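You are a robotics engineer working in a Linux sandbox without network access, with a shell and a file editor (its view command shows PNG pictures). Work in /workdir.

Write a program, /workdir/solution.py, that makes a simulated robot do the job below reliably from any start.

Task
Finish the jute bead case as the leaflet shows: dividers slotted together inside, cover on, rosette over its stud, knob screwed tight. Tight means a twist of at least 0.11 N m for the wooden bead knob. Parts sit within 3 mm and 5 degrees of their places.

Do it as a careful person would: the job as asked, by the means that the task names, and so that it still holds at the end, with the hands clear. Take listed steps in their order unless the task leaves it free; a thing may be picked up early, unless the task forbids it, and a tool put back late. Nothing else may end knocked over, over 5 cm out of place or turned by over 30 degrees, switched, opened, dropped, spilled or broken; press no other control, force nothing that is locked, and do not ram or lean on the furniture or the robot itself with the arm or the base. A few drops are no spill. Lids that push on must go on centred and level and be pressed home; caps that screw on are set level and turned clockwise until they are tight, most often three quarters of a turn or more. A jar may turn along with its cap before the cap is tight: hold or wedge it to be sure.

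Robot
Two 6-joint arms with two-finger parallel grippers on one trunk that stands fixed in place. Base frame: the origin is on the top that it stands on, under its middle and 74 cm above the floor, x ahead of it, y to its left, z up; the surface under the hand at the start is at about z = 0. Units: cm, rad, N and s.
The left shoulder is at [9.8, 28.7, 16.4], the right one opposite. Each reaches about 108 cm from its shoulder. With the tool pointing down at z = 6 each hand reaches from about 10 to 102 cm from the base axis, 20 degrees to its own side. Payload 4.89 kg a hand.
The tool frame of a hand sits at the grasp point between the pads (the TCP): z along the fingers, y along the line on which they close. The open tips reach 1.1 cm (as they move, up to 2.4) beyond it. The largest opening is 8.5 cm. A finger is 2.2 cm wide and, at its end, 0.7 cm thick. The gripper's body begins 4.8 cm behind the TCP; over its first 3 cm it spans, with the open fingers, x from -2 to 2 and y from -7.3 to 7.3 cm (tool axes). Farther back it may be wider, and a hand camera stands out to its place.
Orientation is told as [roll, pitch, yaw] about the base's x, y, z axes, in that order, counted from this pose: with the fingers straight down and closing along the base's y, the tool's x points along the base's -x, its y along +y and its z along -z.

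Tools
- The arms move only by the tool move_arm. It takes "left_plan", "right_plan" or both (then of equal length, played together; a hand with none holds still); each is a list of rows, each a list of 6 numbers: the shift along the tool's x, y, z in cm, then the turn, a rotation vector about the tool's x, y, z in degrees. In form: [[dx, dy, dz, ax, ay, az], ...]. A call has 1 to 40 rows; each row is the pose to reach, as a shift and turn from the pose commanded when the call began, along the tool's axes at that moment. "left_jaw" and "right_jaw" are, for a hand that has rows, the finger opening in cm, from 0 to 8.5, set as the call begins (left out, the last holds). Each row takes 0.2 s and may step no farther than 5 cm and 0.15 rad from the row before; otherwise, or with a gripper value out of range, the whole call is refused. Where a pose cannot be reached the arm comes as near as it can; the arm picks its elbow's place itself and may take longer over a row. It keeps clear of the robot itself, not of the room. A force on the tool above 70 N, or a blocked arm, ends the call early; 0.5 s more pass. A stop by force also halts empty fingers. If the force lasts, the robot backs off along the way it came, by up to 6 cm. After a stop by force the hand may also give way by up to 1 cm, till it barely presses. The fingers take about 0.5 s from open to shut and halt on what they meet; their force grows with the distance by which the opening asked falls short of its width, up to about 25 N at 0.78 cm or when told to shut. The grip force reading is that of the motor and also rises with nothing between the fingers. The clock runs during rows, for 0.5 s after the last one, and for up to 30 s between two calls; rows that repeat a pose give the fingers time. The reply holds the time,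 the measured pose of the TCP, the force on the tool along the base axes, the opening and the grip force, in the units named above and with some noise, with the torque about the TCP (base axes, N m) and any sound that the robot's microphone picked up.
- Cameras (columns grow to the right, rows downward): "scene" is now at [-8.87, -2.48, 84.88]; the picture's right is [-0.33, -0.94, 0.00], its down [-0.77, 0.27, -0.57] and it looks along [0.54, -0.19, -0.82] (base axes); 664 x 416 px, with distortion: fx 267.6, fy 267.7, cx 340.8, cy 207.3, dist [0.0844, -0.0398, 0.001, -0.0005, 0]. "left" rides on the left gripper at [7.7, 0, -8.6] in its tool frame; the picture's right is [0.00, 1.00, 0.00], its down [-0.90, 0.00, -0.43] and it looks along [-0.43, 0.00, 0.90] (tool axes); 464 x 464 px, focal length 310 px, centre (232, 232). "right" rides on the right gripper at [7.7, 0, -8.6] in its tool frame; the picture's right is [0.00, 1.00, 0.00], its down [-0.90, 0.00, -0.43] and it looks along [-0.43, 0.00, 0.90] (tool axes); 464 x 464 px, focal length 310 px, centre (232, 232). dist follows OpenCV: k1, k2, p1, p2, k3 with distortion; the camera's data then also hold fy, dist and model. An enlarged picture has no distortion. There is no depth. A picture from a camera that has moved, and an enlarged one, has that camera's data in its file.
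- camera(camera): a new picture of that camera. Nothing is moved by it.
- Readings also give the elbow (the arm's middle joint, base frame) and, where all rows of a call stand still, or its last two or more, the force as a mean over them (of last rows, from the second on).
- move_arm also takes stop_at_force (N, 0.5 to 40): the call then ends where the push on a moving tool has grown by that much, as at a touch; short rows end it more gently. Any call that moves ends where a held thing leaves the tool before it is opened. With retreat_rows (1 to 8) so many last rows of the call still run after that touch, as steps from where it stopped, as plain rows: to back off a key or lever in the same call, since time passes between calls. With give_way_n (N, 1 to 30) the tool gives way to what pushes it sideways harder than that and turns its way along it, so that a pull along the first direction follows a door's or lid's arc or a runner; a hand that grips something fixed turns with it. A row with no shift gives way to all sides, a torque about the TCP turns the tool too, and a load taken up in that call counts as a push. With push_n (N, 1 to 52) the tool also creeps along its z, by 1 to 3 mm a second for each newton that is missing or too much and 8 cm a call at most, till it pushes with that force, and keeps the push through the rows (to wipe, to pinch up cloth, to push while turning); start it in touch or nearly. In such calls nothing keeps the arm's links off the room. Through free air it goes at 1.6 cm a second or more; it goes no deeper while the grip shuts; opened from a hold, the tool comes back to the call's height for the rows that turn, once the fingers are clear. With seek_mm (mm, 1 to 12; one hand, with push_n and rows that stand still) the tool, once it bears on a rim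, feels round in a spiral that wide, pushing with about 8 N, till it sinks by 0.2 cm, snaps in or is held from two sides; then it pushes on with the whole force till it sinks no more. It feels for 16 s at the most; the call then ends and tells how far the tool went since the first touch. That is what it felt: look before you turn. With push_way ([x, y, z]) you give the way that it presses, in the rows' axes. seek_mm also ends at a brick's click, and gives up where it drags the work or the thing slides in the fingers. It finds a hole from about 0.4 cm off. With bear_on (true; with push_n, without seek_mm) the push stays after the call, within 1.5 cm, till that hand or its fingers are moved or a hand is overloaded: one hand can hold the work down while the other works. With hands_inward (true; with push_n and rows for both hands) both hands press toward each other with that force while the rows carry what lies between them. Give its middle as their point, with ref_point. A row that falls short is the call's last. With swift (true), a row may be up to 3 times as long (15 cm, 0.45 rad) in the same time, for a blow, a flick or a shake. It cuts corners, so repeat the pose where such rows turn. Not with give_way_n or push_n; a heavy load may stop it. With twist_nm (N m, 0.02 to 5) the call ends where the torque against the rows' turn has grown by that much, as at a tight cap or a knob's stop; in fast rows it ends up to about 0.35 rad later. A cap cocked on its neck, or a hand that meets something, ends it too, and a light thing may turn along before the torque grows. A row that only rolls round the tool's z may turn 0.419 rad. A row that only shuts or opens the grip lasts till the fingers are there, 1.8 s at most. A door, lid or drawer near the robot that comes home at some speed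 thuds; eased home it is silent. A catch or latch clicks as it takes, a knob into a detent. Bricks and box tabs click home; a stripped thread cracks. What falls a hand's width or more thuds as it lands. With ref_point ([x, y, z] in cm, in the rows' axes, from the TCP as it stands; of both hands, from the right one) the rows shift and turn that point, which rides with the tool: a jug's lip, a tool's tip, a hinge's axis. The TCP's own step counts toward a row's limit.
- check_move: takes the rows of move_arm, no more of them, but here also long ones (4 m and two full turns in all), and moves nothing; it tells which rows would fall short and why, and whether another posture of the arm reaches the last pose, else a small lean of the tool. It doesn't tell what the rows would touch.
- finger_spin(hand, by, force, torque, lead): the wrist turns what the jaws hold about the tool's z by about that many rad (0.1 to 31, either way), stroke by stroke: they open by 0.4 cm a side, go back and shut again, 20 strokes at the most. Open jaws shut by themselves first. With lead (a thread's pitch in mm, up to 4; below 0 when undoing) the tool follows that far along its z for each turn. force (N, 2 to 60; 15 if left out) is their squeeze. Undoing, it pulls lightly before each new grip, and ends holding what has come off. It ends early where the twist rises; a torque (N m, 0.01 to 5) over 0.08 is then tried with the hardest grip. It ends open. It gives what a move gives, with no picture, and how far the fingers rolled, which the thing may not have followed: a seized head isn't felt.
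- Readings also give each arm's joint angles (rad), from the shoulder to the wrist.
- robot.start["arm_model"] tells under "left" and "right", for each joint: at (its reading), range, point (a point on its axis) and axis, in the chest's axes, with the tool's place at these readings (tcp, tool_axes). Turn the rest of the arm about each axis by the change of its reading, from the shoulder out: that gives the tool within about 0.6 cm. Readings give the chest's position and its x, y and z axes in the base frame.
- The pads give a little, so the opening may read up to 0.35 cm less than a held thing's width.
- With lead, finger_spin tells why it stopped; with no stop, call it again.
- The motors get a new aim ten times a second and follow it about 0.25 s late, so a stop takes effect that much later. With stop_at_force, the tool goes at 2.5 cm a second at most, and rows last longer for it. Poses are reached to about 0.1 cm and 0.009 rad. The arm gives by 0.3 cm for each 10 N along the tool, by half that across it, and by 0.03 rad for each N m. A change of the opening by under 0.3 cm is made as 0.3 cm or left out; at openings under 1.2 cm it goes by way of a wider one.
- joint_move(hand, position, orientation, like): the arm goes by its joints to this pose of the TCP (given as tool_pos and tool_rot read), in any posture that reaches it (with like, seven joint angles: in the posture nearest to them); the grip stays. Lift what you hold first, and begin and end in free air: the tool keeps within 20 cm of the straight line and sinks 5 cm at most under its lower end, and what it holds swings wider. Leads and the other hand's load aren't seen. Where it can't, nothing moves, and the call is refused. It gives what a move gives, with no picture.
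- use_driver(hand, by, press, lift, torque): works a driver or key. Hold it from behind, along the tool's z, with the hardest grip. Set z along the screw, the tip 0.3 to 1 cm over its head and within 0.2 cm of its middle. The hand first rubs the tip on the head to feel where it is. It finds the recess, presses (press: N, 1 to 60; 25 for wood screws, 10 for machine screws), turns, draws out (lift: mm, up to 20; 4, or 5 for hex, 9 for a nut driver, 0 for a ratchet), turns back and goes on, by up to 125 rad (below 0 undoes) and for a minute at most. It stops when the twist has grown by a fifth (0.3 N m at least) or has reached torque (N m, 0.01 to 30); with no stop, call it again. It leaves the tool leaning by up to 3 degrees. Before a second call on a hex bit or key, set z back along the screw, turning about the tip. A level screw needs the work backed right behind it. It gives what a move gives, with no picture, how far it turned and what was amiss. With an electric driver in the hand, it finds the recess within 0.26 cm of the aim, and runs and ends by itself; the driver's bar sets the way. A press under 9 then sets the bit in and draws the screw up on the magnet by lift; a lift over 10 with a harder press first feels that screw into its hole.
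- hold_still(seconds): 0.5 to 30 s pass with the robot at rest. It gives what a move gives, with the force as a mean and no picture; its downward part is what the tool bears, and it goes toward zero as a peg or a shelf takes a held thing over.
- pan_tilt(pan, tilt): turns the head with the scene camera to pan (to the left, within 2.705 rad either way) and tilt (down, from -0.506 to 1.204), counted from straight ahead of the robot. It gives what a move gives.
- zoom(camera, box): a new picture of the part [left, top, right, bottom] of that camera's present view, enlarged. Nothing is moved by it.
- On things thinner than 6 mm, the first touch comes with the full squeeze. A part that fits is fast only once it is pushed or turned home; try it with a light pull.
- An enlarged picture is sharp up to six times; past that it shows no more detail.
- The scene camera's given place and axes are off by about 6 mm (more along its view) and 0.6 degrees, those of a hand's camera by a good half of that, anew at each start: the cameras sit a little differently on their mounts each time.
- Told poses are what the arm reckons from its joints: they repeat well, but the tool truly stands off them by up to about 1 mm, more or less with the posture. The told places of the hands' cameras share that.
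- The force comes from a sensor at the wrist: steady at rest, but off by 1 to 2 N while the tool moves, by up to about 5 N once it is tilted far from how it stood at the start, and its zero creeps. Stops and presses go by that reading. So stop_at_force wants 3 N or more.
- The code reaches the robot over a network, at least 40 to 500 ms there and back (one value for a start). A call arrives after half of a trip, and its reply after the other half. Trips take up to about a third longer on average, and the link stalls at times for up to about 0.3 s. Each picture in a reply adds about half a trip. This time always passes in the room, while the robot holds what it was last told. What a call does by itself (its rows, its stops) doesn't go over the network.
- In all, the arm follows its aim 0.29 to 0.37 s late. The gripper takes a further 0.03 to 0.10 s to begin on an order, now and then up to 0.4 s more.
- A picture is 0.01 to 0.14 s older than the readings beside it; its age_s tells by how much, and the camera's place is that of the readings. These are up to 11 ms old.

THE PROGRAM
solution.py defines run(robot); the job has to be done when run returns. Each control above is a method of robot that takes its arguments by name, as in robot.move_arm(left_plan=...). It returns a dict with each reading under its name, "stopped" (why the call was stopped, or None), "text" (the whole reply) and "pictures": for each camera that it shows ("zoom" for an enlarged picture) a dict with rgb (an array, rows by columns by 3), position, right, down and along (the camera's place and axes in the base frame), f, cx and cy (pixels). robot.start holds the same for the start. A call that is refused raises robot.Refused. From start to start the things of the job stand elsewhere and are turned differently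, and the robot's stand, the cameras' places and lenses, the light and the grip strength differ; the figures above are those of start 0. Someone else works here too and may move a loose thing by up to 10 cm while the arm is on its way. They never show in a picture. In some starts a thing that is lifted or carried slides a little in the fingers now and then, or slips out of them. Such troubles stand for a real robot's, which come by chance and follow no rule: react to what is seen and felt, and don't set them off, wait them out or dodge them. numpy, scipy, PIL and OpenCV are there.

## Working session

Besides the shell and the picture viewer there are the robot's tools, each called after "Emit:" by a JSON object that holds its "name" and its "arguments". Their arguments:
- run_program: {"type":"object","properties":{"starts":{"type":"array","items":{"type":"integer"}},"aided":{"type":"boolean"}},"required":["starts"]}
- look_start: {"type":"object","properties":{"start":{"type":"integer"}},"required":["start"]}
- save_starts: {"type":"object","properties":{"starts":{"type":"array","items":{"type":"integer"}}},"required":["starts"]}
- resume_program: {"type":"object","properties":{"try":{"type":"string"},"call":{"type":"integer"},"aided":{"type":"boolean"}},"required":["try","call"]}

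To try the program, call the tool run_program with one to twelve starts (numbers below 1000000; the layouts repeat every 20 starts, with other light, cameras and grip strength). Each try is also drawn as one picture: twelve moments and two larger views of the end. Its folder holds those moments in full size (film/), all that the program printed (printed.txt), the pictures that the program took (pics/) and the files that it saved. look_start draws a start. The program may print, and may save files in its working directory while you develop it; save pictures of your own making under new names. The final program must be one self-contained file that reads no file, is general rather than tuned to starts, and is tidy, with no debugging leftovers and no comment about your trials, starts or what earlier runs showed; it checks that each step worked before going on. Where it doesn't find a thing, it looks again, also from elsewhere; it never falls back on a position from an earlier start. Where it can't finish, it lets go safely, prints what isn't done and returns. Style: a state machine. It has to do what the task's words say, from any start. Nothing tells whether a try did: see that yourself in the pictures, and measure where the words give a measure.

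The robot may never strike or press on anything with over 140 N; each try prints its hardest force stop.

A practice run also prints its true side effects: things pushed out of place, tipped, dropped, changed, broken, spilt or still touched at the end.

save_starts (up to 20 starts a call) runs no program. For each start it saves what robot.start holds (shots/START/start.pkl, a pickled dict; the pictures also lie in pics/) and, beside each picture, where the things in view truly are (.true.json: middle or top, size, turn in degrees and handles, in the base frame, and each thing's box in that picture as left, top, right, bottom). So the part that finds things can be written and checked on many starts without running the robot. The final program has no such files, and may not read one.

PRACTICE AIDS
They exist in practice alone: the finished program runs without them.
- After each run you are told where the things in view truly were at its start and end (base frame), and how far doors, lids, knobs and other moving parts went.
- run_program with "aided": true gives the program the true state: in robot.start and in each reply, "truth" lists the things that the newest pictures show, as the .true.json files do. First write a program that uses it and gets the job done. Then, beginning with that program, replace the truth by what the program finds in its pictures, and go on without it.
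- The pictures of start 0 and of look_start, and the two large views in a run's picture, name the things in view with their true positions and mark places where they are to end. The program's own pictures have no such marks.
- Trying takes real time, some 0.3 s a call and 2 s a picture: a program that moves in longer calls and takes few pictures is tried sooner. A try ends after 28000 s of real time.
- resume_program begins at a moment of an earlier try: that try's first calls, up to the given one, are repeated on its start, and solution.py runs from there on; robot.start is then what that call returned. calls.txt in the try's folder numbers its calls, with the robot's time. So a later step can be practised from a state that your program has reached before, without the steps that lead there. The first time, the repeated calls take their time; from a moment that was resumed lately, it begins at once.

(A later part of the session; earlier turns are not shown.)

```bash
cd /workdir && cat dev/src/30_parts.py dev/src/40_arm.py
```

```text
# ------------------------------------------------------------------- the kit and its board
# The board's frame lies on the table under the middle of the case, with x toward the racks.

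BOARD_TOP, FLOOR, RIM = 0.9, 1.4, 6.1
BOSS_TOP, STUD_TOP = 1.8, 3.9  # over the plane in which the cover rests on the rim
RACKS = (13.5, 19.0, 24.5, 30.0, 35.5)
NO_BOXES = np.zeros((0, 4, 4))


def fingertip(opening):
    """How far the fingertips reach beyond the TCP at this opening."""
    return 1.1 + 0.95 * (np.sqrt(5.715 ** 2 - (np.asarray(opening) / 2 - 0.5) ** 2) - 4.31)


def gripper_boxes(opening):
    """The hand in its tool frame. The last box is the camera."""
    half, tip = opening / 2, fingertip(opening)
    finger = [box((-1.1, 1.1), (half, half + 0.75), (tip - 3.8, tip)),
              box((-0.8, 0.8), (half + 0.75, half + 1.4), (tip - 3.8, tip - 0.6)),
              box((-1.5, 1.5), (half, half + 1.9), (tip - 4.4, tip - 3.7)),
              box((-1.9, 1.9), (half, half + 3.2), (tip - 6.0, tip - 4.3))]
    upper, lower = min(half + 4.4, 7.4), 6.2 + 0.28 * half
    return np.concatenate([finger, turn(Z, 180) @ finger, [
        box((-2, 2), (-upper, upper), (tip - 7.5, tip - 6.0)),
        box((-2, 2), (-lower, lower), (-10.6, tip - 7.5)),
        box((-4, 4), (-4, 4), (-29, -10.6)),
        box((-5.4, -2), (-2, 2), (-12.5, -8.8)),
        box((4, 9.5), (-1.6, 1.6), (-12.5, -8.1))]])


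def board_boxes():
    """The board with its racks, peg and jig, and the case with its guides."""
    low, high = BOARD_TOP, 2.7
    boxes = [box((-39, 39), (-11, 11), (0, low)), box((-34.8, -34.2), (3.7, 4.3), (low, high)),
             box((-8.2, 8.2), (-5.7, 5.7), (low, FLOOR))]
    for s in (1, -1):
        boxes += [box((7.5 * s, 8.2 * s), (-5.7, 5.7), (low, RIM)),
                  box((-8.2, 8.2), (5 * s, 5.7 * s), (low, RIM)),
                  box((8.3 * s, 9.3 * s), (-6.8, 6.8), (low, high)),
                  box((-9.3, 9.3), (5.8 * s, 6.8 * s), (low, high))]
        boxes += [box((7 * s, 7.5 * s), (y - 0.2, y + 0.2), (FLOOR, 5))
                  for y in (-2.1, -1.3, 1.3, 2.1)]
        boxes += [box((x + 0.18 * s, x + 0.88 * s), (-half, half), (low, 1.9))
                  for x, half in zip(RACKS, (5, 5, 3.5, 3.5, 3.5))]
    return np.array(boxes)


def divider_shape(length, slots, slotted_side):
    """A divider along x with z up. slotted_side is 1 for slots from above, -1 from below."""
    half, edge = length / 2, 1.9 * slotted_side
    stops = [-half + 0.3, *(x + d for x in slots for d in (-0.45, 0.45)), half - 0.3]
    rows = []
    for face in (Y, -Y):
        def add(a, b, side, spacing=0.6):
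            ends = (np.array([x, 0, z]) + 0.15 * face for x, z in (a, b))
            rows.append(line(*ends, face, side, spacing))

        add((-half + 0.2, -edge), (half - 0.2, -edge), -slotted_side * Z)
        for a, b in zip(stops[::2], stops[1::2]):
            add((a, edge), (b, edge), slotted_side * Z)
        for end in (1, -1):
            add((end * half, -1.7), (end * half, 1.7), end * X, 0.4)
        for x, d in itertools.product(slots, (-0.16, 0.16)):
            add((x + d, 0.05 * edge), (x + d, 0.8 * edge), face, 0.4)
    return Shape(np.vstack(rows), box((-half, half), (-0.15, 0.15), (-1.9, 1.9))[None],
                 sides=((shift(z=1.9), length), (shift(z=-1.9), length)))


def stud_edges(length, spacing):
    profile = [(0.3, STUD_TOP - length), (0.3, STUD_TOP - 0.15), (0.2, STUD_TOP), (0, STUD_TOP)]
    return np.vstack([lathe(profile, spacing, 20), ring(0.2, STUD_TOP, count=20)])


CASE = Shape(np.vstack([rectangle(16.4, 11.4, RIM, 0.7), rectangle(15, 10, RIM, 0.3)]), NO_BOXES)
STUD = Shape(stud_edges(1.1, 0.1), NO_BOXES, 0.5)
COVER = Shape(
    np.vstack([tinted(piping(16.12, 11.12, 0.52, 0.18), bright=1, red=-0.5, yellow=-0.7),
               rectangle(16.34, 11.34, 0.07, 0.7, (0, -1), (0.8, 0.6), True),
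               ring(1.97, BOSS_TOP, count=24), stud_edges(2.0, 0.3)[::2]]),
    np.array([box((-8.2, 8.2), (-5.7, 5.7), (0, 0.65)), box((-7.4, 7.4), (-4.9, 4.9), (-0.7, 0)),
              box((-2, 2), (-2, 2), (0.65, BOSS_TOP)),
              box((-0.3, 0.3), (-0.3, 0.3), (BOSS_TOP, STUD_TOP))]), 0.7, 0.07,
    ((shift(0, 5.6, 0.5), 16.4), (shift(8.1, 0, 0.5) @ turn(Z, 90), 11.4)))
ROSETTE = Shape(
    np.vstack([tinted(lathe([(0, -0.45), (2.33, -0.45), (2.4, -0.3), (2.4, 0), (2.27, 0.2),
                             (0, 0.2)], 0.2, 48), red=1),
               ring(0.8, 0.3, count=24), ring(0.37, 0.38, count=16),
               ring(0.35, -0.45, (0, -1), (0, -1), count=24)]),
    box((-2.4, 2.4), (-2.4, 2.4), (-0.45, 0.45))[None], 0.25)
KNOB = Shape(
    np.vstack([lathe([(0, -1), (0.86, -1), (1.19, -0.56), (1.19, 0.56), (0.86, 1), (0, 1)], 0.15),
               ring(0.33, 1, count=24), ring(0.33, -1, (0, -1), (0, -1), count=24)]),
    box((-1.2, 1.2), (-1.2, 1.2), (-1, 1))[None], 0.5)
# The leaflet stands on the origin and leans back along x.
LEAN = turn(Y, 27)
SHEET = carry(LEAN, np.array([(0, 21, 29.7), (0, 21, 0), (0, -21, 0), (0, -21, 29.7)]))
LEAFLET = Shape(np.vstack([line(a, b, -X, -X, 1.5) for a, b in zip(SHEET, SHEET[1:])]),
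                np.array([LEAN @ box((-0.3, 8), (-21.5, 21.5), (0, 30)),
                          box((6, 20), (-21.5, 21.5), (0, 10))]))


@dataclass
class Grasp:
    tool: np.ndarray  # in the part's frame
    width: float
    opening: float
    closed: float  # the opening asked for to hold the part
    cost: float
    feel: float  # how much deeper the fingers go, unless they touch something


def pinch(point, approach, closing, width, depth, cost, aside=0.0, room=1.5, feel=0.0):
    """The grasp that has this point on the pads: depth from their ends, aside from their middle."""
    across = np.cross(closing, approach)
    position = np.asarray(point, float) + approach * (depth - fingertip(width)) + across * aside
    return Grasp(frame(position, np.stack([across, closing, approach], 1)), width, width + room,
                 max(width - 1, 0), cost, feel)


def divider_grasps(length):
    """By the faces from any edge, or across the width where it lies flat."""
    half, grasps = length / 2, []
    for closing, side in itertools.product((1, -1), (1, -1)):
        stations = sorted({0, 1.9, 3.4, half - 1.4})
        for x, way, lean in itertools.product(stations, (1, -1), (0, 12, -12, 25, -25, 45, -45)):
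            if x or way > 0:
                approach = turn(Y, lean)[:3, 2] * -side
                grasps.append(pinch((x * way, 0, 1.9 * side), approach, Y * closing, 0.3,
                                    1.6 - abs(lean) / 100, x + abs(lean) / 8))
        for lean, z in ((0, 0), (30, 0.8), (-30, -0.8), (55, 1.4), (-55, -1.4)):
            approach = turn(Y, -lean * side)[:3, 0] * -side
            grasps.append(pinch((half * side, 0, z), approach, Y * closing, 0.3, 1.8, 6))
        stations = (half - 0.7, half - 1.4, half - 2.4, 2.0, 0.0)
        for x, way, lean, depth in itertools.product(stations, (1, -1), (0, 20, -20), (0.08, 0.7)):
            if x or way > 0:
                approach = turn(Z, lean)[:3, 1] * side
                low = 1.1 * np.sin(np.radians(abs(lean)))
                grasps.append(pinch((x * way, 0, 0), approach, Z * closing, 3.8, depth - low / 3,
                                    8 - 3 * depth + abs(lean) / 4, 0.7 * np.sign(lean) * closing,
                                    room=1.0, feel=0.35))
    return grasps


def round_grasps(width, height, holds, upturned=False):
    """Across a round body at this height; holds lists (lean, depth, aside, cost)."""
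    grasps = []
    for yaw, (lean, depth, aside, cost) in itertools.product(range(0, 360, 15), holds):
        for way in (1, -1) if lean else (1,):
            for over in (0, 180) if upturned else (0,):
                axes = (turn(Z, yaw) @ turn(Y, way * lean + over))[:3, :3]
                grasps.append(pinch(Z * height, -axes[:, 2], axes[:, 1], width, depth, cost,
                                    way * aside, room=1.7))
    return grasps


@dataclass(eq=False)
class Kind:
    name: str
    shape: Shape
    grasps: list
    symmetries: np.ndarray
    hover: float  # how high over its place it is measured in the hand
    entry: float  # how high over its place it starts to engage
    push: float  # N

    def face(self, pose):
        """The normal of the part's broad side, which a camera should not see edge-on."""
        return None if self is BEAD else pose[:3, 1 if self in DIVIDERS else 2]


HALF_TURN, ANY_TURN = turn(Z, [0, 180]), turn(Z, np.arange(0, 360, 15))
LONG = Kind("long divider", divider_shape(14.8, (-3.8, 0, 3.8), 1), divider_grasps(14.8),
            HALF_TURN, 5.5, 3.6, 5)
SHORT = Kind("short divider", divider_shape(9.8, (-1.7, 1.7), -1), divider_grasps(9.8),
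             HALF_TURN, 5.5, 3.8, 5)
LID = Kind("cover", COVER, round_grasps(4.0, 1.2, [(0, 0.35, 0, 0), (15, 0.25, 0.5, 3),
                                                   (28, 0.15, 0.7, 6)]), HALF_TURN, 2.2, 0.7, 8)
FLOWER = Kind("rosette", ROSETTE, round_grasps(4.7, 0, [(0, 0.33, 0, 0), (12, 0.24, 0.5, 3),
                                                        (24, 0.2, 0.65, 5), (36, 0.15, 0.7, 8)],
                                               True), ANY_TURN, 3.4, 2.1, 4)
BEAD = Kind("knob", KNOB, round_grasps(2.4, 0, [(0, 0.65, 0, 0), (15, 0.6, 0, 2), (30, 0.55, 0.2, 3),
                                                (45, 0.5, 0.3, 4), (60, 0.45, 0.3, 7)], True),
            np.concatenate([ANY_TURN, turn(X, 180) @ ANY_TURN]), 1.9, 0.6, 4)
DIVIDERS = (LONG, SHORT)
KNOB_TRAVEL = 0.6  # from where it comes to rest on the thread to where it is tight
TIGHT = 0.11  # N m


@dataclass(eq=False)
class Part:
    kind: Kind
    place: np.ndarray  # in the frame of the board, or of the part that it goes on
    on: "Part" = None
    pose: np.ndarray = None  # None while it is held or lost
    near: np.ndarray = None  # where it was last known to be
    done: bool = False


def kit():
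    """The parts in the leaflet's order."""
    middle = FLOOR + 1.9
    parts = [Part(LONG, shift(0, y, middle)) for y in (-1.7, 1.7)]
    parts += [Part(SHORT, shift(x, 0, middle) @ turn(Z, 90)) for x in (-3.8, 0, 3.8)]
    cover = Part(LID, shift(z=RIM))
    return parts + [cover, Part(FLOWER, shift(z=BOSS_TOP + 0.45), cover),
                    Part(BEAD, shift(z=BOSS_TOP + 1.92 + KNOB_TRAVEL), cover)]


# ------------------------------------------------------------------------------- one arm

class Setback(Exception):
    """A step has not worked."""


class Dropped(Setback):
    """The hand no longer holds its part."""


TOOL_DOWN = np.diag([-1.0, 1.0, -1.0, 1.0])


def tool_pose(position, yaw=0.0, pitch=0.0):
    """With a positive pitch the fingers lean toward the hand's camera."""
    return frame(position) @ turn(Z, yaw) @ turn(Y, pitch) @ TOOL_DOWN


def lean_of(tools):
    return degrees_between(tools[..., :3, 2], -Z)


def straight(start, goal, stride=4.0):
    """Poses along the straight line, in steps that the arm accepts."""
    step = difference(start, goal)
    count = int(max(norm(step[:3]) / stride, norm(step[3:]) / 0.13)) + 1
    return nudged(start, np.outer(np.arange(1, count + 1) / count, step))


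class Arm:
    def __init__(self, robot, side):
        self.robot, self.side, start = robot, side, robot.start
        self.read(start)
        self.aim, self.jaw = self.tool, self.width
        self.part = self.grip = None  # what it holds, and that part's pose in the tool frame
        self.grasp, self.least_width = None, 0.0
        picture = Shot(start["pictures"][side])
        self.lens, self.mount = inv(self.tool) @ picture.told, np.eye(4)
        self.f, self.centre, self.size = picture.f, picture.centre + 0.5, picture.size

        model = start["arm_model"][side]
        chest = frame(start["chest position"], np.transpose(start["chest axes"]))
        self.base, shoulder, _, elbow, bend, swivel, flange, tcp = carry(
            chest, np.array(model["point"] + [model["tcp"]]))
        axes = np.array(model["axis"]) @ chest[:3, :3].T
        wrist = swivel + axes[5] * ((flange - swivel) @ axes[5])
        self.offsets = (np.array([shoulder, elbow, wrist]) - self.base) @ axes[1]
        self.upper, self.fore = (norm(np.cross(v, axes[1])) for v in (elbow - shoulder, bend - elbow))
        self.neck, self.hand = norm(wrist - swivel), norm(tcp - wrist)
        self.roll_limit = model["range"][6][1] - 0.12

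    def read(self, reply):
        side = self.side
        axes = Rotation.from_euler("xyz", reply[side + "_tool_rot"]).as_matrix()
        self.tool = frame(reply[side + "_tool_pos"], axes) @ TOOL_DOWN
        self.width = float(np.clip(reply[side + "_gripper_width"], 0, 8.5))
        self.torque = np.array(reply[side + "_torque"])

    def posture(self, tools):
        """For each tool pose: the links' boxes, the last joint's angle, and if it is in reach."""
        forward = tools[:, :3, 2]
        wrist = tools[:, :3, 3] - self.hand * forward
        x, y, _ = (wrist - self.base).T
        radius = np.hypot(x, y)
        heading = np.arctan2(y, x) - np.arcsin(np.clip(self.offsets[2] / radius, -1, 1))
        ahead, aside, _ = rotation(np.outer(heading, Z)).transpose(2, 0, 1)
        neck = np.cross(forward, aside)
        swivel = wrist - self.neck * unit(neck)
        out, up = np.sum((swivel - self.base) * ahead, 1), swivel[:, 2] - self.base[2]
        span = np.hypot(out, up)
        rise = np.arctan2(up, out) + np.arccos(np.clip(
            (span ** 2 + self.upper ** 2 - self.fore ** 2) / (2 * span * self.upper), -1, 1))
        elbow = self.base + self.upper * (ahead * np.cos(rise)[:, None] + np.outer(np.sin(rise), Z))
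        upper, fore = self.offsets[0] * aside, self.offsets[1] * aside
        bend = swivel - self.offsets[2] * aside + fore
        links = np.stack([beam(self.base + upper, elbow + upper, 6), beam(elbow + fore, bend, 4.6),
                          beam(bend, swivel, 4), beam(swivel, wrist, 4)], 1)
        roll = np.arctan2(np.sum(tools[:, :3, 1] * neck, 1), -np.sum(tools[:, :3, 0] * neck, 1))
        able = ((radius > abs(self.offsets[2]) + 3) & (norm(neck, axis=1) > 0.3) & (span > 14)
                & (span < self.upper + self.fore - 2) & (np.abs(roll) < self.roll_limit))
        return links, roll, able

    def strain(self, tools):
        """A cost for poses that turn the wrist far, or the camera away from the robot."""
        return np.abs(self.posture(tools)[1]) + degrees_between(tools[:, :3, 0], -X) / 200

    def hand_boxes(self, opening=None, loaded=True):
        boxes = gripper_boxes(self.width if opening is None else opening)
        if loaded and self.part:
            return np.concatenate([self.grip @ self.part.kind.shape.boxes, boxes])
        return boxes

    def body(self, loaded=True):
        """The boxes of the arm as it stands; the camera comes last."""
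        return np.concatenate([self.posture(self.tool[None])[0][0],
                               self.tool @ self.hand_boxes(loaded=loaded)])

    def arc(self, start, goal, long_way=False):
        """Poses that swing round the arm's base, three to each step that the arm accepts."""
        ends = np.array([start, goal])
        leans = swing(-Z, ends[:, :3, 2])
        level = rotation(-leans) @ ends[:, :3, :3]
        yaws = np.unwrap(np.arctan2(-level[:, 1, 0], -level[:, 0, 0]))
        if long_way:
            yaws[1] -= np.copysign(2 * np.pi, yaws[1] - yaws[0])
        x, y, _ = (ends[:, :3, 3] - self.base).T
        values = np.column_stack([np.hypot(x, y), np.unwrap(np.arctan2(y, x)), ends[:, 2, 3], yaws,
                                  leans])
        change = values[1] - values[0]
        length = norm([change[0], change[1] * values[:, 0].max(), change[2]])
        count = 3 * (int(max(length / 4, (abs(change[3]) + norm(change[4:])) / 0.135)) + 1)
        values = values[0] + np.outer(np.arange(1, count + 1) / count, change)
        radius, heading, height, yaw = values[:, :4].T
        return (shift(self.base[0] + radius * np.cos(heading),
                      self.base[1] + radius * np.sin(heading), height)
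                @ frame(axes=rotation(values[:, 4:])) @ turn(Z, np.degrees(yaw)) @ TOOL_DOWN)

    def plan(self, poses):
        rows = to_step(inv(self.aim) @ poses)
        return {self.side + "_plan": np.hstack([rows[:, :3], np.degrees(rows[:, 3:])]).tolist()}

    def reaches(self, poses, onward=0.0):
        """Ask the robot if it can follow these poses, and then go onward along its fingers."""
        picked = poses[::-1][::max(2, len(poses) // 30 + 1)][::-1]
        picked = np.concatenate([picked, poses[-1] @ shift(z=np.arange(onward, 0, -0.7)[::-1])])
        try:
            return "every row is in reach" in self.robot.check_move(**self.plan(picked))["text"]
        except self.robot.Refused:
            return False

    def took(self, reply, goal=None):
        """Note a reply, and tell if the tool got to the goal.

        Rows count from the commanded pose, which is not told. It is the goal where the tool
        got there, and about the measured pose where it did not.
        """
        self.read(reply)
        miss = np.full(6, np.inf) if goal is None else difference(goal, self.tool)
        arrived = norm(miss[:3]) < 0.4 and norm(miss[3:]) < 0.04 and not reply["stopped"]
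        on_course = arrived and "commanded pose" not in reply["text"]
        self.aim = nudged(goal, miss / 2) if on_course else self.tool
        if self.part and (self.width < self.least_width or "left the tool" in reply["text"]):
            raise Dropped(f"the {self.part.kind.name} slipped out of the {self.side} hand")
        return arrived

    def follow(self, poses, jaw=None, **options):
        """Go through the poses and come to rest; tell if the tool got to the last one."""
        if jaw is not None:
            self.jaw = options[self.side + "_jaw"] = float(jaw)
        poses = np.concatenate([poses, poses[-1:]])
        turned = norm(difference(self.aim, poses)[:, 3:], axis=1).max()
        for part in np.array_split(poses, (len(poses) - 1) // (40 if turned < 2.8 else 21) + 1):
            reply = self.robot.move_arm(**self.plan(part), **options)
            if not self.took(reply, part[-1]) or "commanded pose" in reply["text"]:
                return norm(self.tool[:3, 3] - poses[-1, :3, 3]) < 0.15
        return True

    def slide(self, goal, stride=4.0, **options):
        return self.follow(straight(self.aim, goal, stride), **options)

    def set_jaw(self, opening):
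        self.follow(np.array([self.aim] * 3), opening)

    @property
    def load(self):
        """The pose of the part in the hand."""
        return self.tool @ self.grip

    def squeeze(self):
        """How the fingers press the part narrower, where it is one that gives."""
        soft = self.part.kind in (LID, FLOWER)
        scale = np.diag([1, self.width / self.grasp.width if soft else 1, 1, 1])
        return self.tool @ scale @ inv(self.tool)

    def take_up(self, part, pose, grasp):
        self.part, self.grip, self.grasp = part, inv(self.tool) @ pose, grasp
        self.least_width = (self.width + grasp.closed) / 2 - 0.05

    def let_go(self):
        """Open the hand just enough, and tell where its part was."""
        pose, self.part = self.load, None
        self.set_jaw(self.grasp.opening)
        return pose

    def picture(self, point=None, radius=0.0):
        """The whole view, or an enlarged one of the sphere round the point."""
        if point is not None:
            local = carry(inv(self.tool @ self.lens @ self.mount), np.array([point]))[0]
            half = max(radius * self.f * norm(local) / max(local[2], 1) ** 2, self.size[0] / 11)
            if half < 0.45 * self.size[0]:
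                middle = np.clip(self.centre + self.f * local[:2] / max(local[2], 1), half,
                                 self.size - half)
                corners = np.concatenate([middle - half, middle + half]).astype(int).tolist()
                return self.robot.zoom(camera=self.side, box=corners)["pictures"]["zoom"]
        return self.robot.camera(camera=self.side)["pictures"][self.side]
```

```bash
cd /workdir && cat dev/src/50_cell.py dev/src/60_search.py
```

```text
# --------------------------------------------------------- both arms among the known things

BOARD = board_boxes()
TABLE = box((-20, 70), (-85, 85), (-6, 0))
WALL = box((70, 90), (-100, 100), (-6, 100))
MAST = box((-12, 7), (-7, 7), (0, 100))
UNSEEN_BOARD = box((10, 70), (-85, 85), (0, 8))
UNSEEN_LEAFLET = np.array([box((42, 70), (-45, 45), (0, 14)), box((48, 70), (-45, 45), (0, 27))])
LOW_THINGS = 6.8  # nothing on the board is higher, until the cover is on
MARGIN = 0.5


def lowest(boxes):
    return (boxes[..., 2, 3] - np.abs(boxes[..., 2, :3]).sum(-1)).min(-1)


class Cell:
    def __init__(self, robot):
        self.arms = [Arm(robot, "left"), Arm(robot, "right")]
        self.board = self.leaflet = None
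        self.parts = kit()
        self.cover = next(part for part in self.parts if part.kind is LID)

    def other(self, arm):
        return self.arms[arm is self.arms[0]]

    def nearest_first(self, point):
        return sorted(self.arms, key=lambda arm: norm(arm.base[:2] - point[:2]))

    def place_of(self, part):
        return (part.on.pose if part.on else self.board) @ part.place

    def things(self, without=(), leaflet=True):
        """The boxes of all that is known to lie or stand on the table."""
        boxes = [TABLE[None]]
        if self.board is not None:
            boxes.append(self.board @ BOARD)
        if leaflet and self.leaflet is not None:
            boxes.append(self.leaflet @ LEAFLET.boxes)
        return np.concatenate(boxes + [part.pose @ part.kind.shape.boxes for part in self.parts
                                       if part.pose is not None and part not in without])

    def may_rest(self, part, poses, slack):
        """At which poses the part lies on something, in nothing, and not where another one is."""
        boxes = part.kind.shape.boxes
        others = [other for other in self.parts if other is not part and other.pose is not None]
        solid = self.things([part] + [other for other in others if other.kind in DIVIDERS])
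        core = poses[:, None] @ boxes[0] @ np.diag([0.7, 0.7, 0.7, 1])
        good = clearance(core, solid, 0) > -slack
        lowered = (shift(z=-0.3 - slack) @ poses[good])[:, None] @ boxes
        good[good] = clearance(lowered, self.things([part], leaflet=False), 0.1) < 0
        for other in others:
            if other.kind in DIVIDERS:
                local = inv(other.pose) @ poses
                within = np.abs(local[:, :3, 3]) < np.diag(other.kind.shape.boxes[0])[:3] + 0.5
                good &= ~(within.all(1) & (np.abs(local[:, 1, 1]) > 0.9))
        return good

    def gaps(self, arm, tools, hand=None, without=(), alone=False):
        """How much room the arm has at each tool pose; -inf where the pose is out of reach."""
        links, _, able = arm.posture(tools)
        gaps = np.full(len(tools), -np.inf)
        if not able.any():
            return gaps
        links, hand = links[able], tools[able, None] @ (arm.hand_boxes() if hand is None else hand)
        room = [self.things(without), [WALL, MAST]]
        room += [[UNSEEN_BOARD]] if self.board is None else []
        room += [UNSEEN_LEAFLET] if self.leaflet is None else []
        stands = [shift(*each.base[:2]) @ box((-7, 7), (-7, 7), (0, 23)) for each in self.arms]
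        found = [clearance(hand, np.concatenate(room + [stands])),
                 clearance(links[:, 1:], np.concatenate(room)), clearance(hand, links[:, :1]) + 0.5]
        if not alone:
            both = np.concatenate([links, hand], 1)
            found.append(clearance(both, self.other(arm).body(), 4) - 1)
        gaps[able] = np.min(found, 0)
        return gaps

    def route(self, arm, goal, hand):
        """A clear way to the goal: up as far as needed, across and down. None if there is none."""
        ends = np.array([arm.aim, goal])
        near = norm(ends[1, :2, 3] - ends[0, :2, 3]) < 4
        tight = min(self.gaps(arm, ends, hand).min() - 0.1, MARGIN)
        bottoms = lowest(ends[:, None] @ hand)
        heights = np.maximum(bottoms.min(), [0] * int(near) + [LOW_THINGS, 11.5, 17, 24, 31])
        for height, long_way in itertools.product(np.unique(heights), (False, True)):
            up, over = shift(z=np.maximum(height - bottoms, 0)) @ ends
            rise, fall = straight(ends[0], up), straight(over, goal)
            across = arm.arc(up, over, long_way)
            poses = np.concatenate([rise, across, fall])
            if np.abs(np.diff(arm.posture(poses)[1])).max() > 1:
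                continue
            if (self.gaps(arm, across, hand).min() > (tight if near else MARGIN)
                    and self.gaps(arm, np.concatenate([rise, fall]), hand).min() > tight):
                return np.concatenate([rise, rise[-1:], across[2::3], [over], fall])
        return None

    def travel(self, arm, goals, opening=None, onward=0.0):
        """Go to the first of the goals to which there is a way, and tell which one that was.

        From there the hand has to be able to go onward by so much along its fingers.
        """
        hand = arm.hand_boxes() if opening is None else np.concatenate(
            [arm.hand_boxes(opening), arm.hand_boxes()])
        in_the_way = [each for each in (arm, self.other(arm)) if not each.part]
        for first_park in [None] + in_the_way:
            if first_park and not self.park(first_park):
                continue
            for index, goal in enumerate(goals):
                poses = self.route(arm, goal, hand)
                if poses is not None and arm.reaches(poses, onward):
                    if not arm.follow(poses, opening):
                        raise Setback(f"the {arm.side} arm was stopped on its way")
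                    return index
        return None

    def home(self, arm):
        return tool_pose((36, 0.85 * arm.base[1], 33))

    def park(self, arm):
        """Draw the arm back to its own side; tell if it has moved."""
        if norm(difference(arm.tool, self.home(arm))) < 1:
            return False
        poses = self.route(arm, self.home(arm), arm.hand_boxes())
        return poses is not None and arm.follow(poses)

    def shoot(self, arm, point=None, radius=0.0, without=()):
        screens = np.concatenate([arm.body(False)[:-1], self.other(arm).body(False)])
        return Shot(arm.picture(point, radius), arm.mount, screens).expect(self.things(without))

    def viewpoints(self, arm, point, distance):
        """Tool poses that have the point in view; the present one is the first if it does."""
        yaw, pitch, u, v = combos(range(-165, 181, 15), range(-45, 46, 15), (-0.3, 0, 0.3),
                                  (-0.35, -0.1))
        tools = tool_pose((0, 0, 0), yaw, pitch)
        cameras = tools @ arm.lens
        rays = unit(np.einsum("nij,nj->ni", cameras[:, :3, :3], np.stack([u, v, u * 0 + 1], 1)))
        tools[:, :3, 3] = point - distance * rays - cameras[:, :3, 3]
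        x, y, z = carry(inv(arm.aim @ arm.lens), np.array([point]))[0]
        if 0.8 < z / distance < 1.2 and abs(x) < 0.4 * z and -0.45 * z < y < 0.03 * z:
            tools = np.concatenate([[arm.aim], tools])
        return tools

    def look(self, arm, points, radius, distance, unlike=(), apart=30, without=(), face=None):
        """Take a picture of the points along a clear line of sight that differs from those of
        the other eyes. None if the arm finds no such place."""
        middle = np.mean(points, 0)
        tools = self.viewpoints(arm, middle, distance)
        eyes = (tools @ arm.lens)[:, :3, 3]
        rays = unit(middle - eyes)
        step = difference(arm.aim, tools)
        costs = norm(step[:, :3], axis=1) / 12 + norm(step[:, 3:], axis=1) + lean_of(tools) / 50
        costs += np.maximum(degrees_between(rays, -Z) - 55, 0) / 2
        if face is not None:
            costs += 20 * np.maximum(0.5 - np.abs(rays @ face), 0)
        for eye in unlike:
            costs += np.maximum(apart - degrees_between(rays, middle - eye), 0) / 2
        hidden = np.zeros((len(eyes), len(points)), bool)
        for solid in np.concatenate([self.things(without), self.other(arm).body(False)]):
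            hidden |= ray_depth(eyes[:, None], points - eyes[:, None], solid) < 0.97
        order = np.argsort(costs + 12 * hidden.mean(1))
        for batch in np.array_split(order, 8):
            goals = tools[batch[self.gaps(arm, tools[batch]) > 1.5]]
            if not len(goals):
                continue
            if np.allclose(goals[0], arm.aim) or self.travel(arm, goals[:24:4]) is not None:
                return self.shoot(arm, middle, radius, without)
        return None


# --------------------------------------------------------------------- looking for things

def level_poses(xs, ys, z, yaws):
    x, y, yaw = combos(xs, ys, yaws)
    return shift(x, y, z) @ turn(Z, yaw)


def varied(poses, radius, grain):
    """The indices of the poses that differ from all earlier ones by about the grain."""
    keys = np.hstack([poses[:, :3, 3], radius / 2 * poses[:, :3, 2]]) / grain
    return np.sort(np.unique(np.rint(keys), axis=0, return_index=True)[1])


def most_likely(shape, shots, seeds, blur, count=400):
    """The seeds that a quick look with a few of the shape's edges favours."""
    return seeds[np.argsort(-scores(shape.thinned(50), shots, seeds, blur))[:count]]


def variants(shape, poses):
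    """Poses that are easily mistaken for these: close by, turned over, or slid along."""
    flipped = np.concatenate([poses, poses @ turn(X, 180)])
    found = [scatter(poses, leeway(0.2, 5), 100), flipped]
    if shape.sides:
        found.append((flipped[:, None] @ shift(np.arange(-7, 7, 0.25))).reshape(-1, 4, 4))
    return np.concatenate(found)


def resting_fits(cell, part, shots, seeds):
    """The distinct fits of a part that lies among the known things; the best comes first."""
    shape = part.kind.shape
    seeds = most_likely(shape, shots, seeds[cell.may_rest(part, seeds, 0.5)], 0.25, 3000)
    seeds = seeds[varied(seeds, shape.radius, 0.4)[:600]]
    fits = best_fits(shape, shots, seeds, leeway(0.6, 15), 0.25, 60)
    for polish in (True, False):
        poses = np.reshape([fit.pose for fit in fits], (-1, 4, 4))
        possible = cell.may_rest(part, poses, 0.3)
        fits, poses = list(itertools.compress(fits, possible)), poses[possible]
        fits = [fits[index] for index in varied(poses, shape.radius, 1.5)[:6]]
        if polish:
            for fit in list(fits):
                fits += best_fits(shape, shots, variants(shape, fit.pose[None]), leeway(0.4, 10),
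                                  0.1, 8)
            fits.sort(key=lambda fit: -fit.score)
    return fits


def register(shot, shape, pose):
    """Correct the camera's pose by a thing whose pose is known, if enough of it shows."""
    fit = fit_near(shape, [shot], pose, leeway(0.15, 0.1), 200)
    if fit.seen and fit.expected[0] > 20:
        shot.camera = pose @ inv(fit.pose) @ shot.camera
    return shot


def best_level(shape, shots, seeds, blur):
    """The best fits of a thing that stands level, from a grid of seeds."""
    play = leeway((2 * blur, 2 * blur, 0.05), (0.1, 0.1, 4))
    return best_fits(shape, shots, most_likely(shape, shots, seeds, blur), play, blur)


def calibrate(shots, board):
    """The camera's true place on its mount, and the board's pose, from views of the case."""
    mount = np.eye(4)
    for play in (leeway(0.8, (1, 1, 2)), leeway(0.1, 0.3)):
        for shot in shots:
            shot.camera = shot.told @ mount
        fits = [(shot, fit_near(CASE, [shot], board, play)) for shot in shots]
        views = [(shot.told, inv(shot.camera) @ fit.pose, np.linalg.cholesky(fit.information).T)
                 for shot, fit in fits if fit.support > 0.45 and fit.expected[0] > 50]
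        if len(views) < 3:
            raise Setback("the case was not seen well enough to calibrate a camera")
        guess = frame((*board[:2, 3], 0), board[:3, :3])
        spread = np.array([0.5] * 3 + [0.008] * 3 + [2, 2, 0.03, 0.001, 0.001, 0.1])

        def misfit(x):
            mount, board = from_step(x[:6]), nudged(guess, x[6:])
            return np.concatenate([root @ difference(told @ mount @ seen, board)
                                   for told, seen, root in views] + [x / spread])

        x = least_squares(misfit, np.zeros(12)).x
        mount, board = from_step(x[:6]), nudged(guess, x[6:])
    return mount, board


def red_spots(shot, radius, count=4):
    """Where lines of sight to red things of this radius meet the surface behind them."""
    height, width = shot.depth.shape
    redness = cv2.GaussianBlur(shot.colours[..., 1], (0, 0), 2)
    u, v = 2 * np.float32(np.meshgrid(np.arange(width), np.arange(height)))
    size = np.float32(radius * shot.f / shot.depth)

    def around(scale):
        return np.sort([cv2.remap(redness, u + size * float(scale * np.cos(a)),
                                  v + size * float(scale * np.sin(a)), cv2.INTER_LINEAR,
                                  borderMode=cv2.BORDER_REPLICATE)
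                        for a in np.arange(10) * np.pi / 5], 0)

    contrast = cv2.GaussianBlur(around(0.6)[2:].mean(0) - around(1.6)[-3], (0, 0), 1.5)
    points = shot.eye + shot.rays(np.dstack([u, v])) * shot.depth[..., None]
    contrast[(points[..., 2] > 11) | (shot.depth > 100)] = 0
    spots = []
    for _ in range(count):
        at = np.unravel_index(contrast.argmax(), contrast.shape)
        if contrast[at] > 0.06:
            spots.append((contrast[at], points[at]))
        contrast[np.hypot(u - u[at], v - v[at]) < 2 * size[at]] = 0
    return spots


def round_poses(shots, radius):
    """Poses of a red round part at the spots in the shots, with its axis any way."""
    rng, seeds = np.random.default_rng(0), [NO_BOXES]
    for shot in shots:
        for _, point in red_spots(shot, radius):
            back = unit(shot.eye - point)
            centres = (point + np.outer(rng.uniform(0.2, 2.0, 900) / max(back[2], 0.5), back)
                       + rng.normal(size=(900, 3)) * 0.12 * radius)
            axes = unit(rng.normal(size=(900, 3)) * (1, 1, radius ** 2 / 1.4))
            seeds.append(frame(centres, rotation(swing(Z, axes))))
    return np.concatenate(seeds)



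def straight_edges(shots, shading):
    """The ends of straight edges in space, from the segments that pairs of shots share."""
    runs = [(shot.eye, shot.rays(shot.edge_map(shading).segments())) for shot in shots]
    found = [np.zeros((0, 2, 3))]
    for (eye, rays), (other_eye, other_rays) in itertools.combinations(runs, 2):
        i, j = np.indices((len(rays), len(other_rays))).reshape(2, -1)
        eyes, pairs = np.array([eye, other_eye]), np.stack([rays[i], other_rays[j]], 1)
        planes = unit(np.cross(pairs[:, ::-1, 0], pairs[:, ::-1, 1]))
        slant = np.einsum("nsek,nsk->nse", pairs, planes)
        depth = np.sum((eyes[::-1] - eyes) * planes, -1)[..., None] / (slant + 1e-12)
        ends = (eyes[:, None] + depth[..., None] * pairs).reshape(-1, 4, 3)
        along = np.cross(planes[:, 0], planes[:, 1])
        reach = np.einsum("nek,nk->ne", ends, unit(along))
        spans = np.sort(reach.reshape(-1, 2, 2))
        shared = spans[..., 1].min(1) - spans[..., 0].max(1)
        good = ((norm(along, axis=1) > 0.15) & (shared > 2) & (shared > 0.3 * np.ptp(reach, axis=1))
                & (depth > 5).all((1, 2)) & (np.abs(ends[..., 2] - 6) < 6.6).all(1))
        outer = np.stack([reach.argmin(1), reach.argmax(1)], 1)
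        found.append(np.take_along_axis(ends, outer[..., None], 1)[good])
    return np.concatenate(found)


def flat_poses(shape, shots, count=250):
    """Poses that lay a side of the shape along one of the straight edges that the shots show."""
    ends = straight_edges(shots, shape.shading)
    if not len(ends):
        return NO_BOXES
    lengths = norm(ends[:, 1] - ends[:, 0], axis=1)
    lines = frame(ends.mean(1), rotation(swing(X, unit(ends[:, 1] - ends[:, 0]))))
    rod = Shape(line(-1.5 * X, 1.5 * X, Z, -Z, 0.3), NO_BOXES, shape.shading)
    merit = scores(rod, shots, lines, 0.1) * lengths ** 0.3 * (lengths < 2.2 * shape.radius)
    best = np.argsort(-merit)[:count]
    seeds = []
    for (side, length), end in itertools.product(shape.sides, (-0.5, 0, 0.5)):
        placed = lines[best] @ shift(end * (length - lengths[best]))
        seeds.append(placed[:, None] @ turn(X, np.arange(0, 360, 9)) @ inv(side))
    return np.reshape(seeds, (-1, 4, 4))
```

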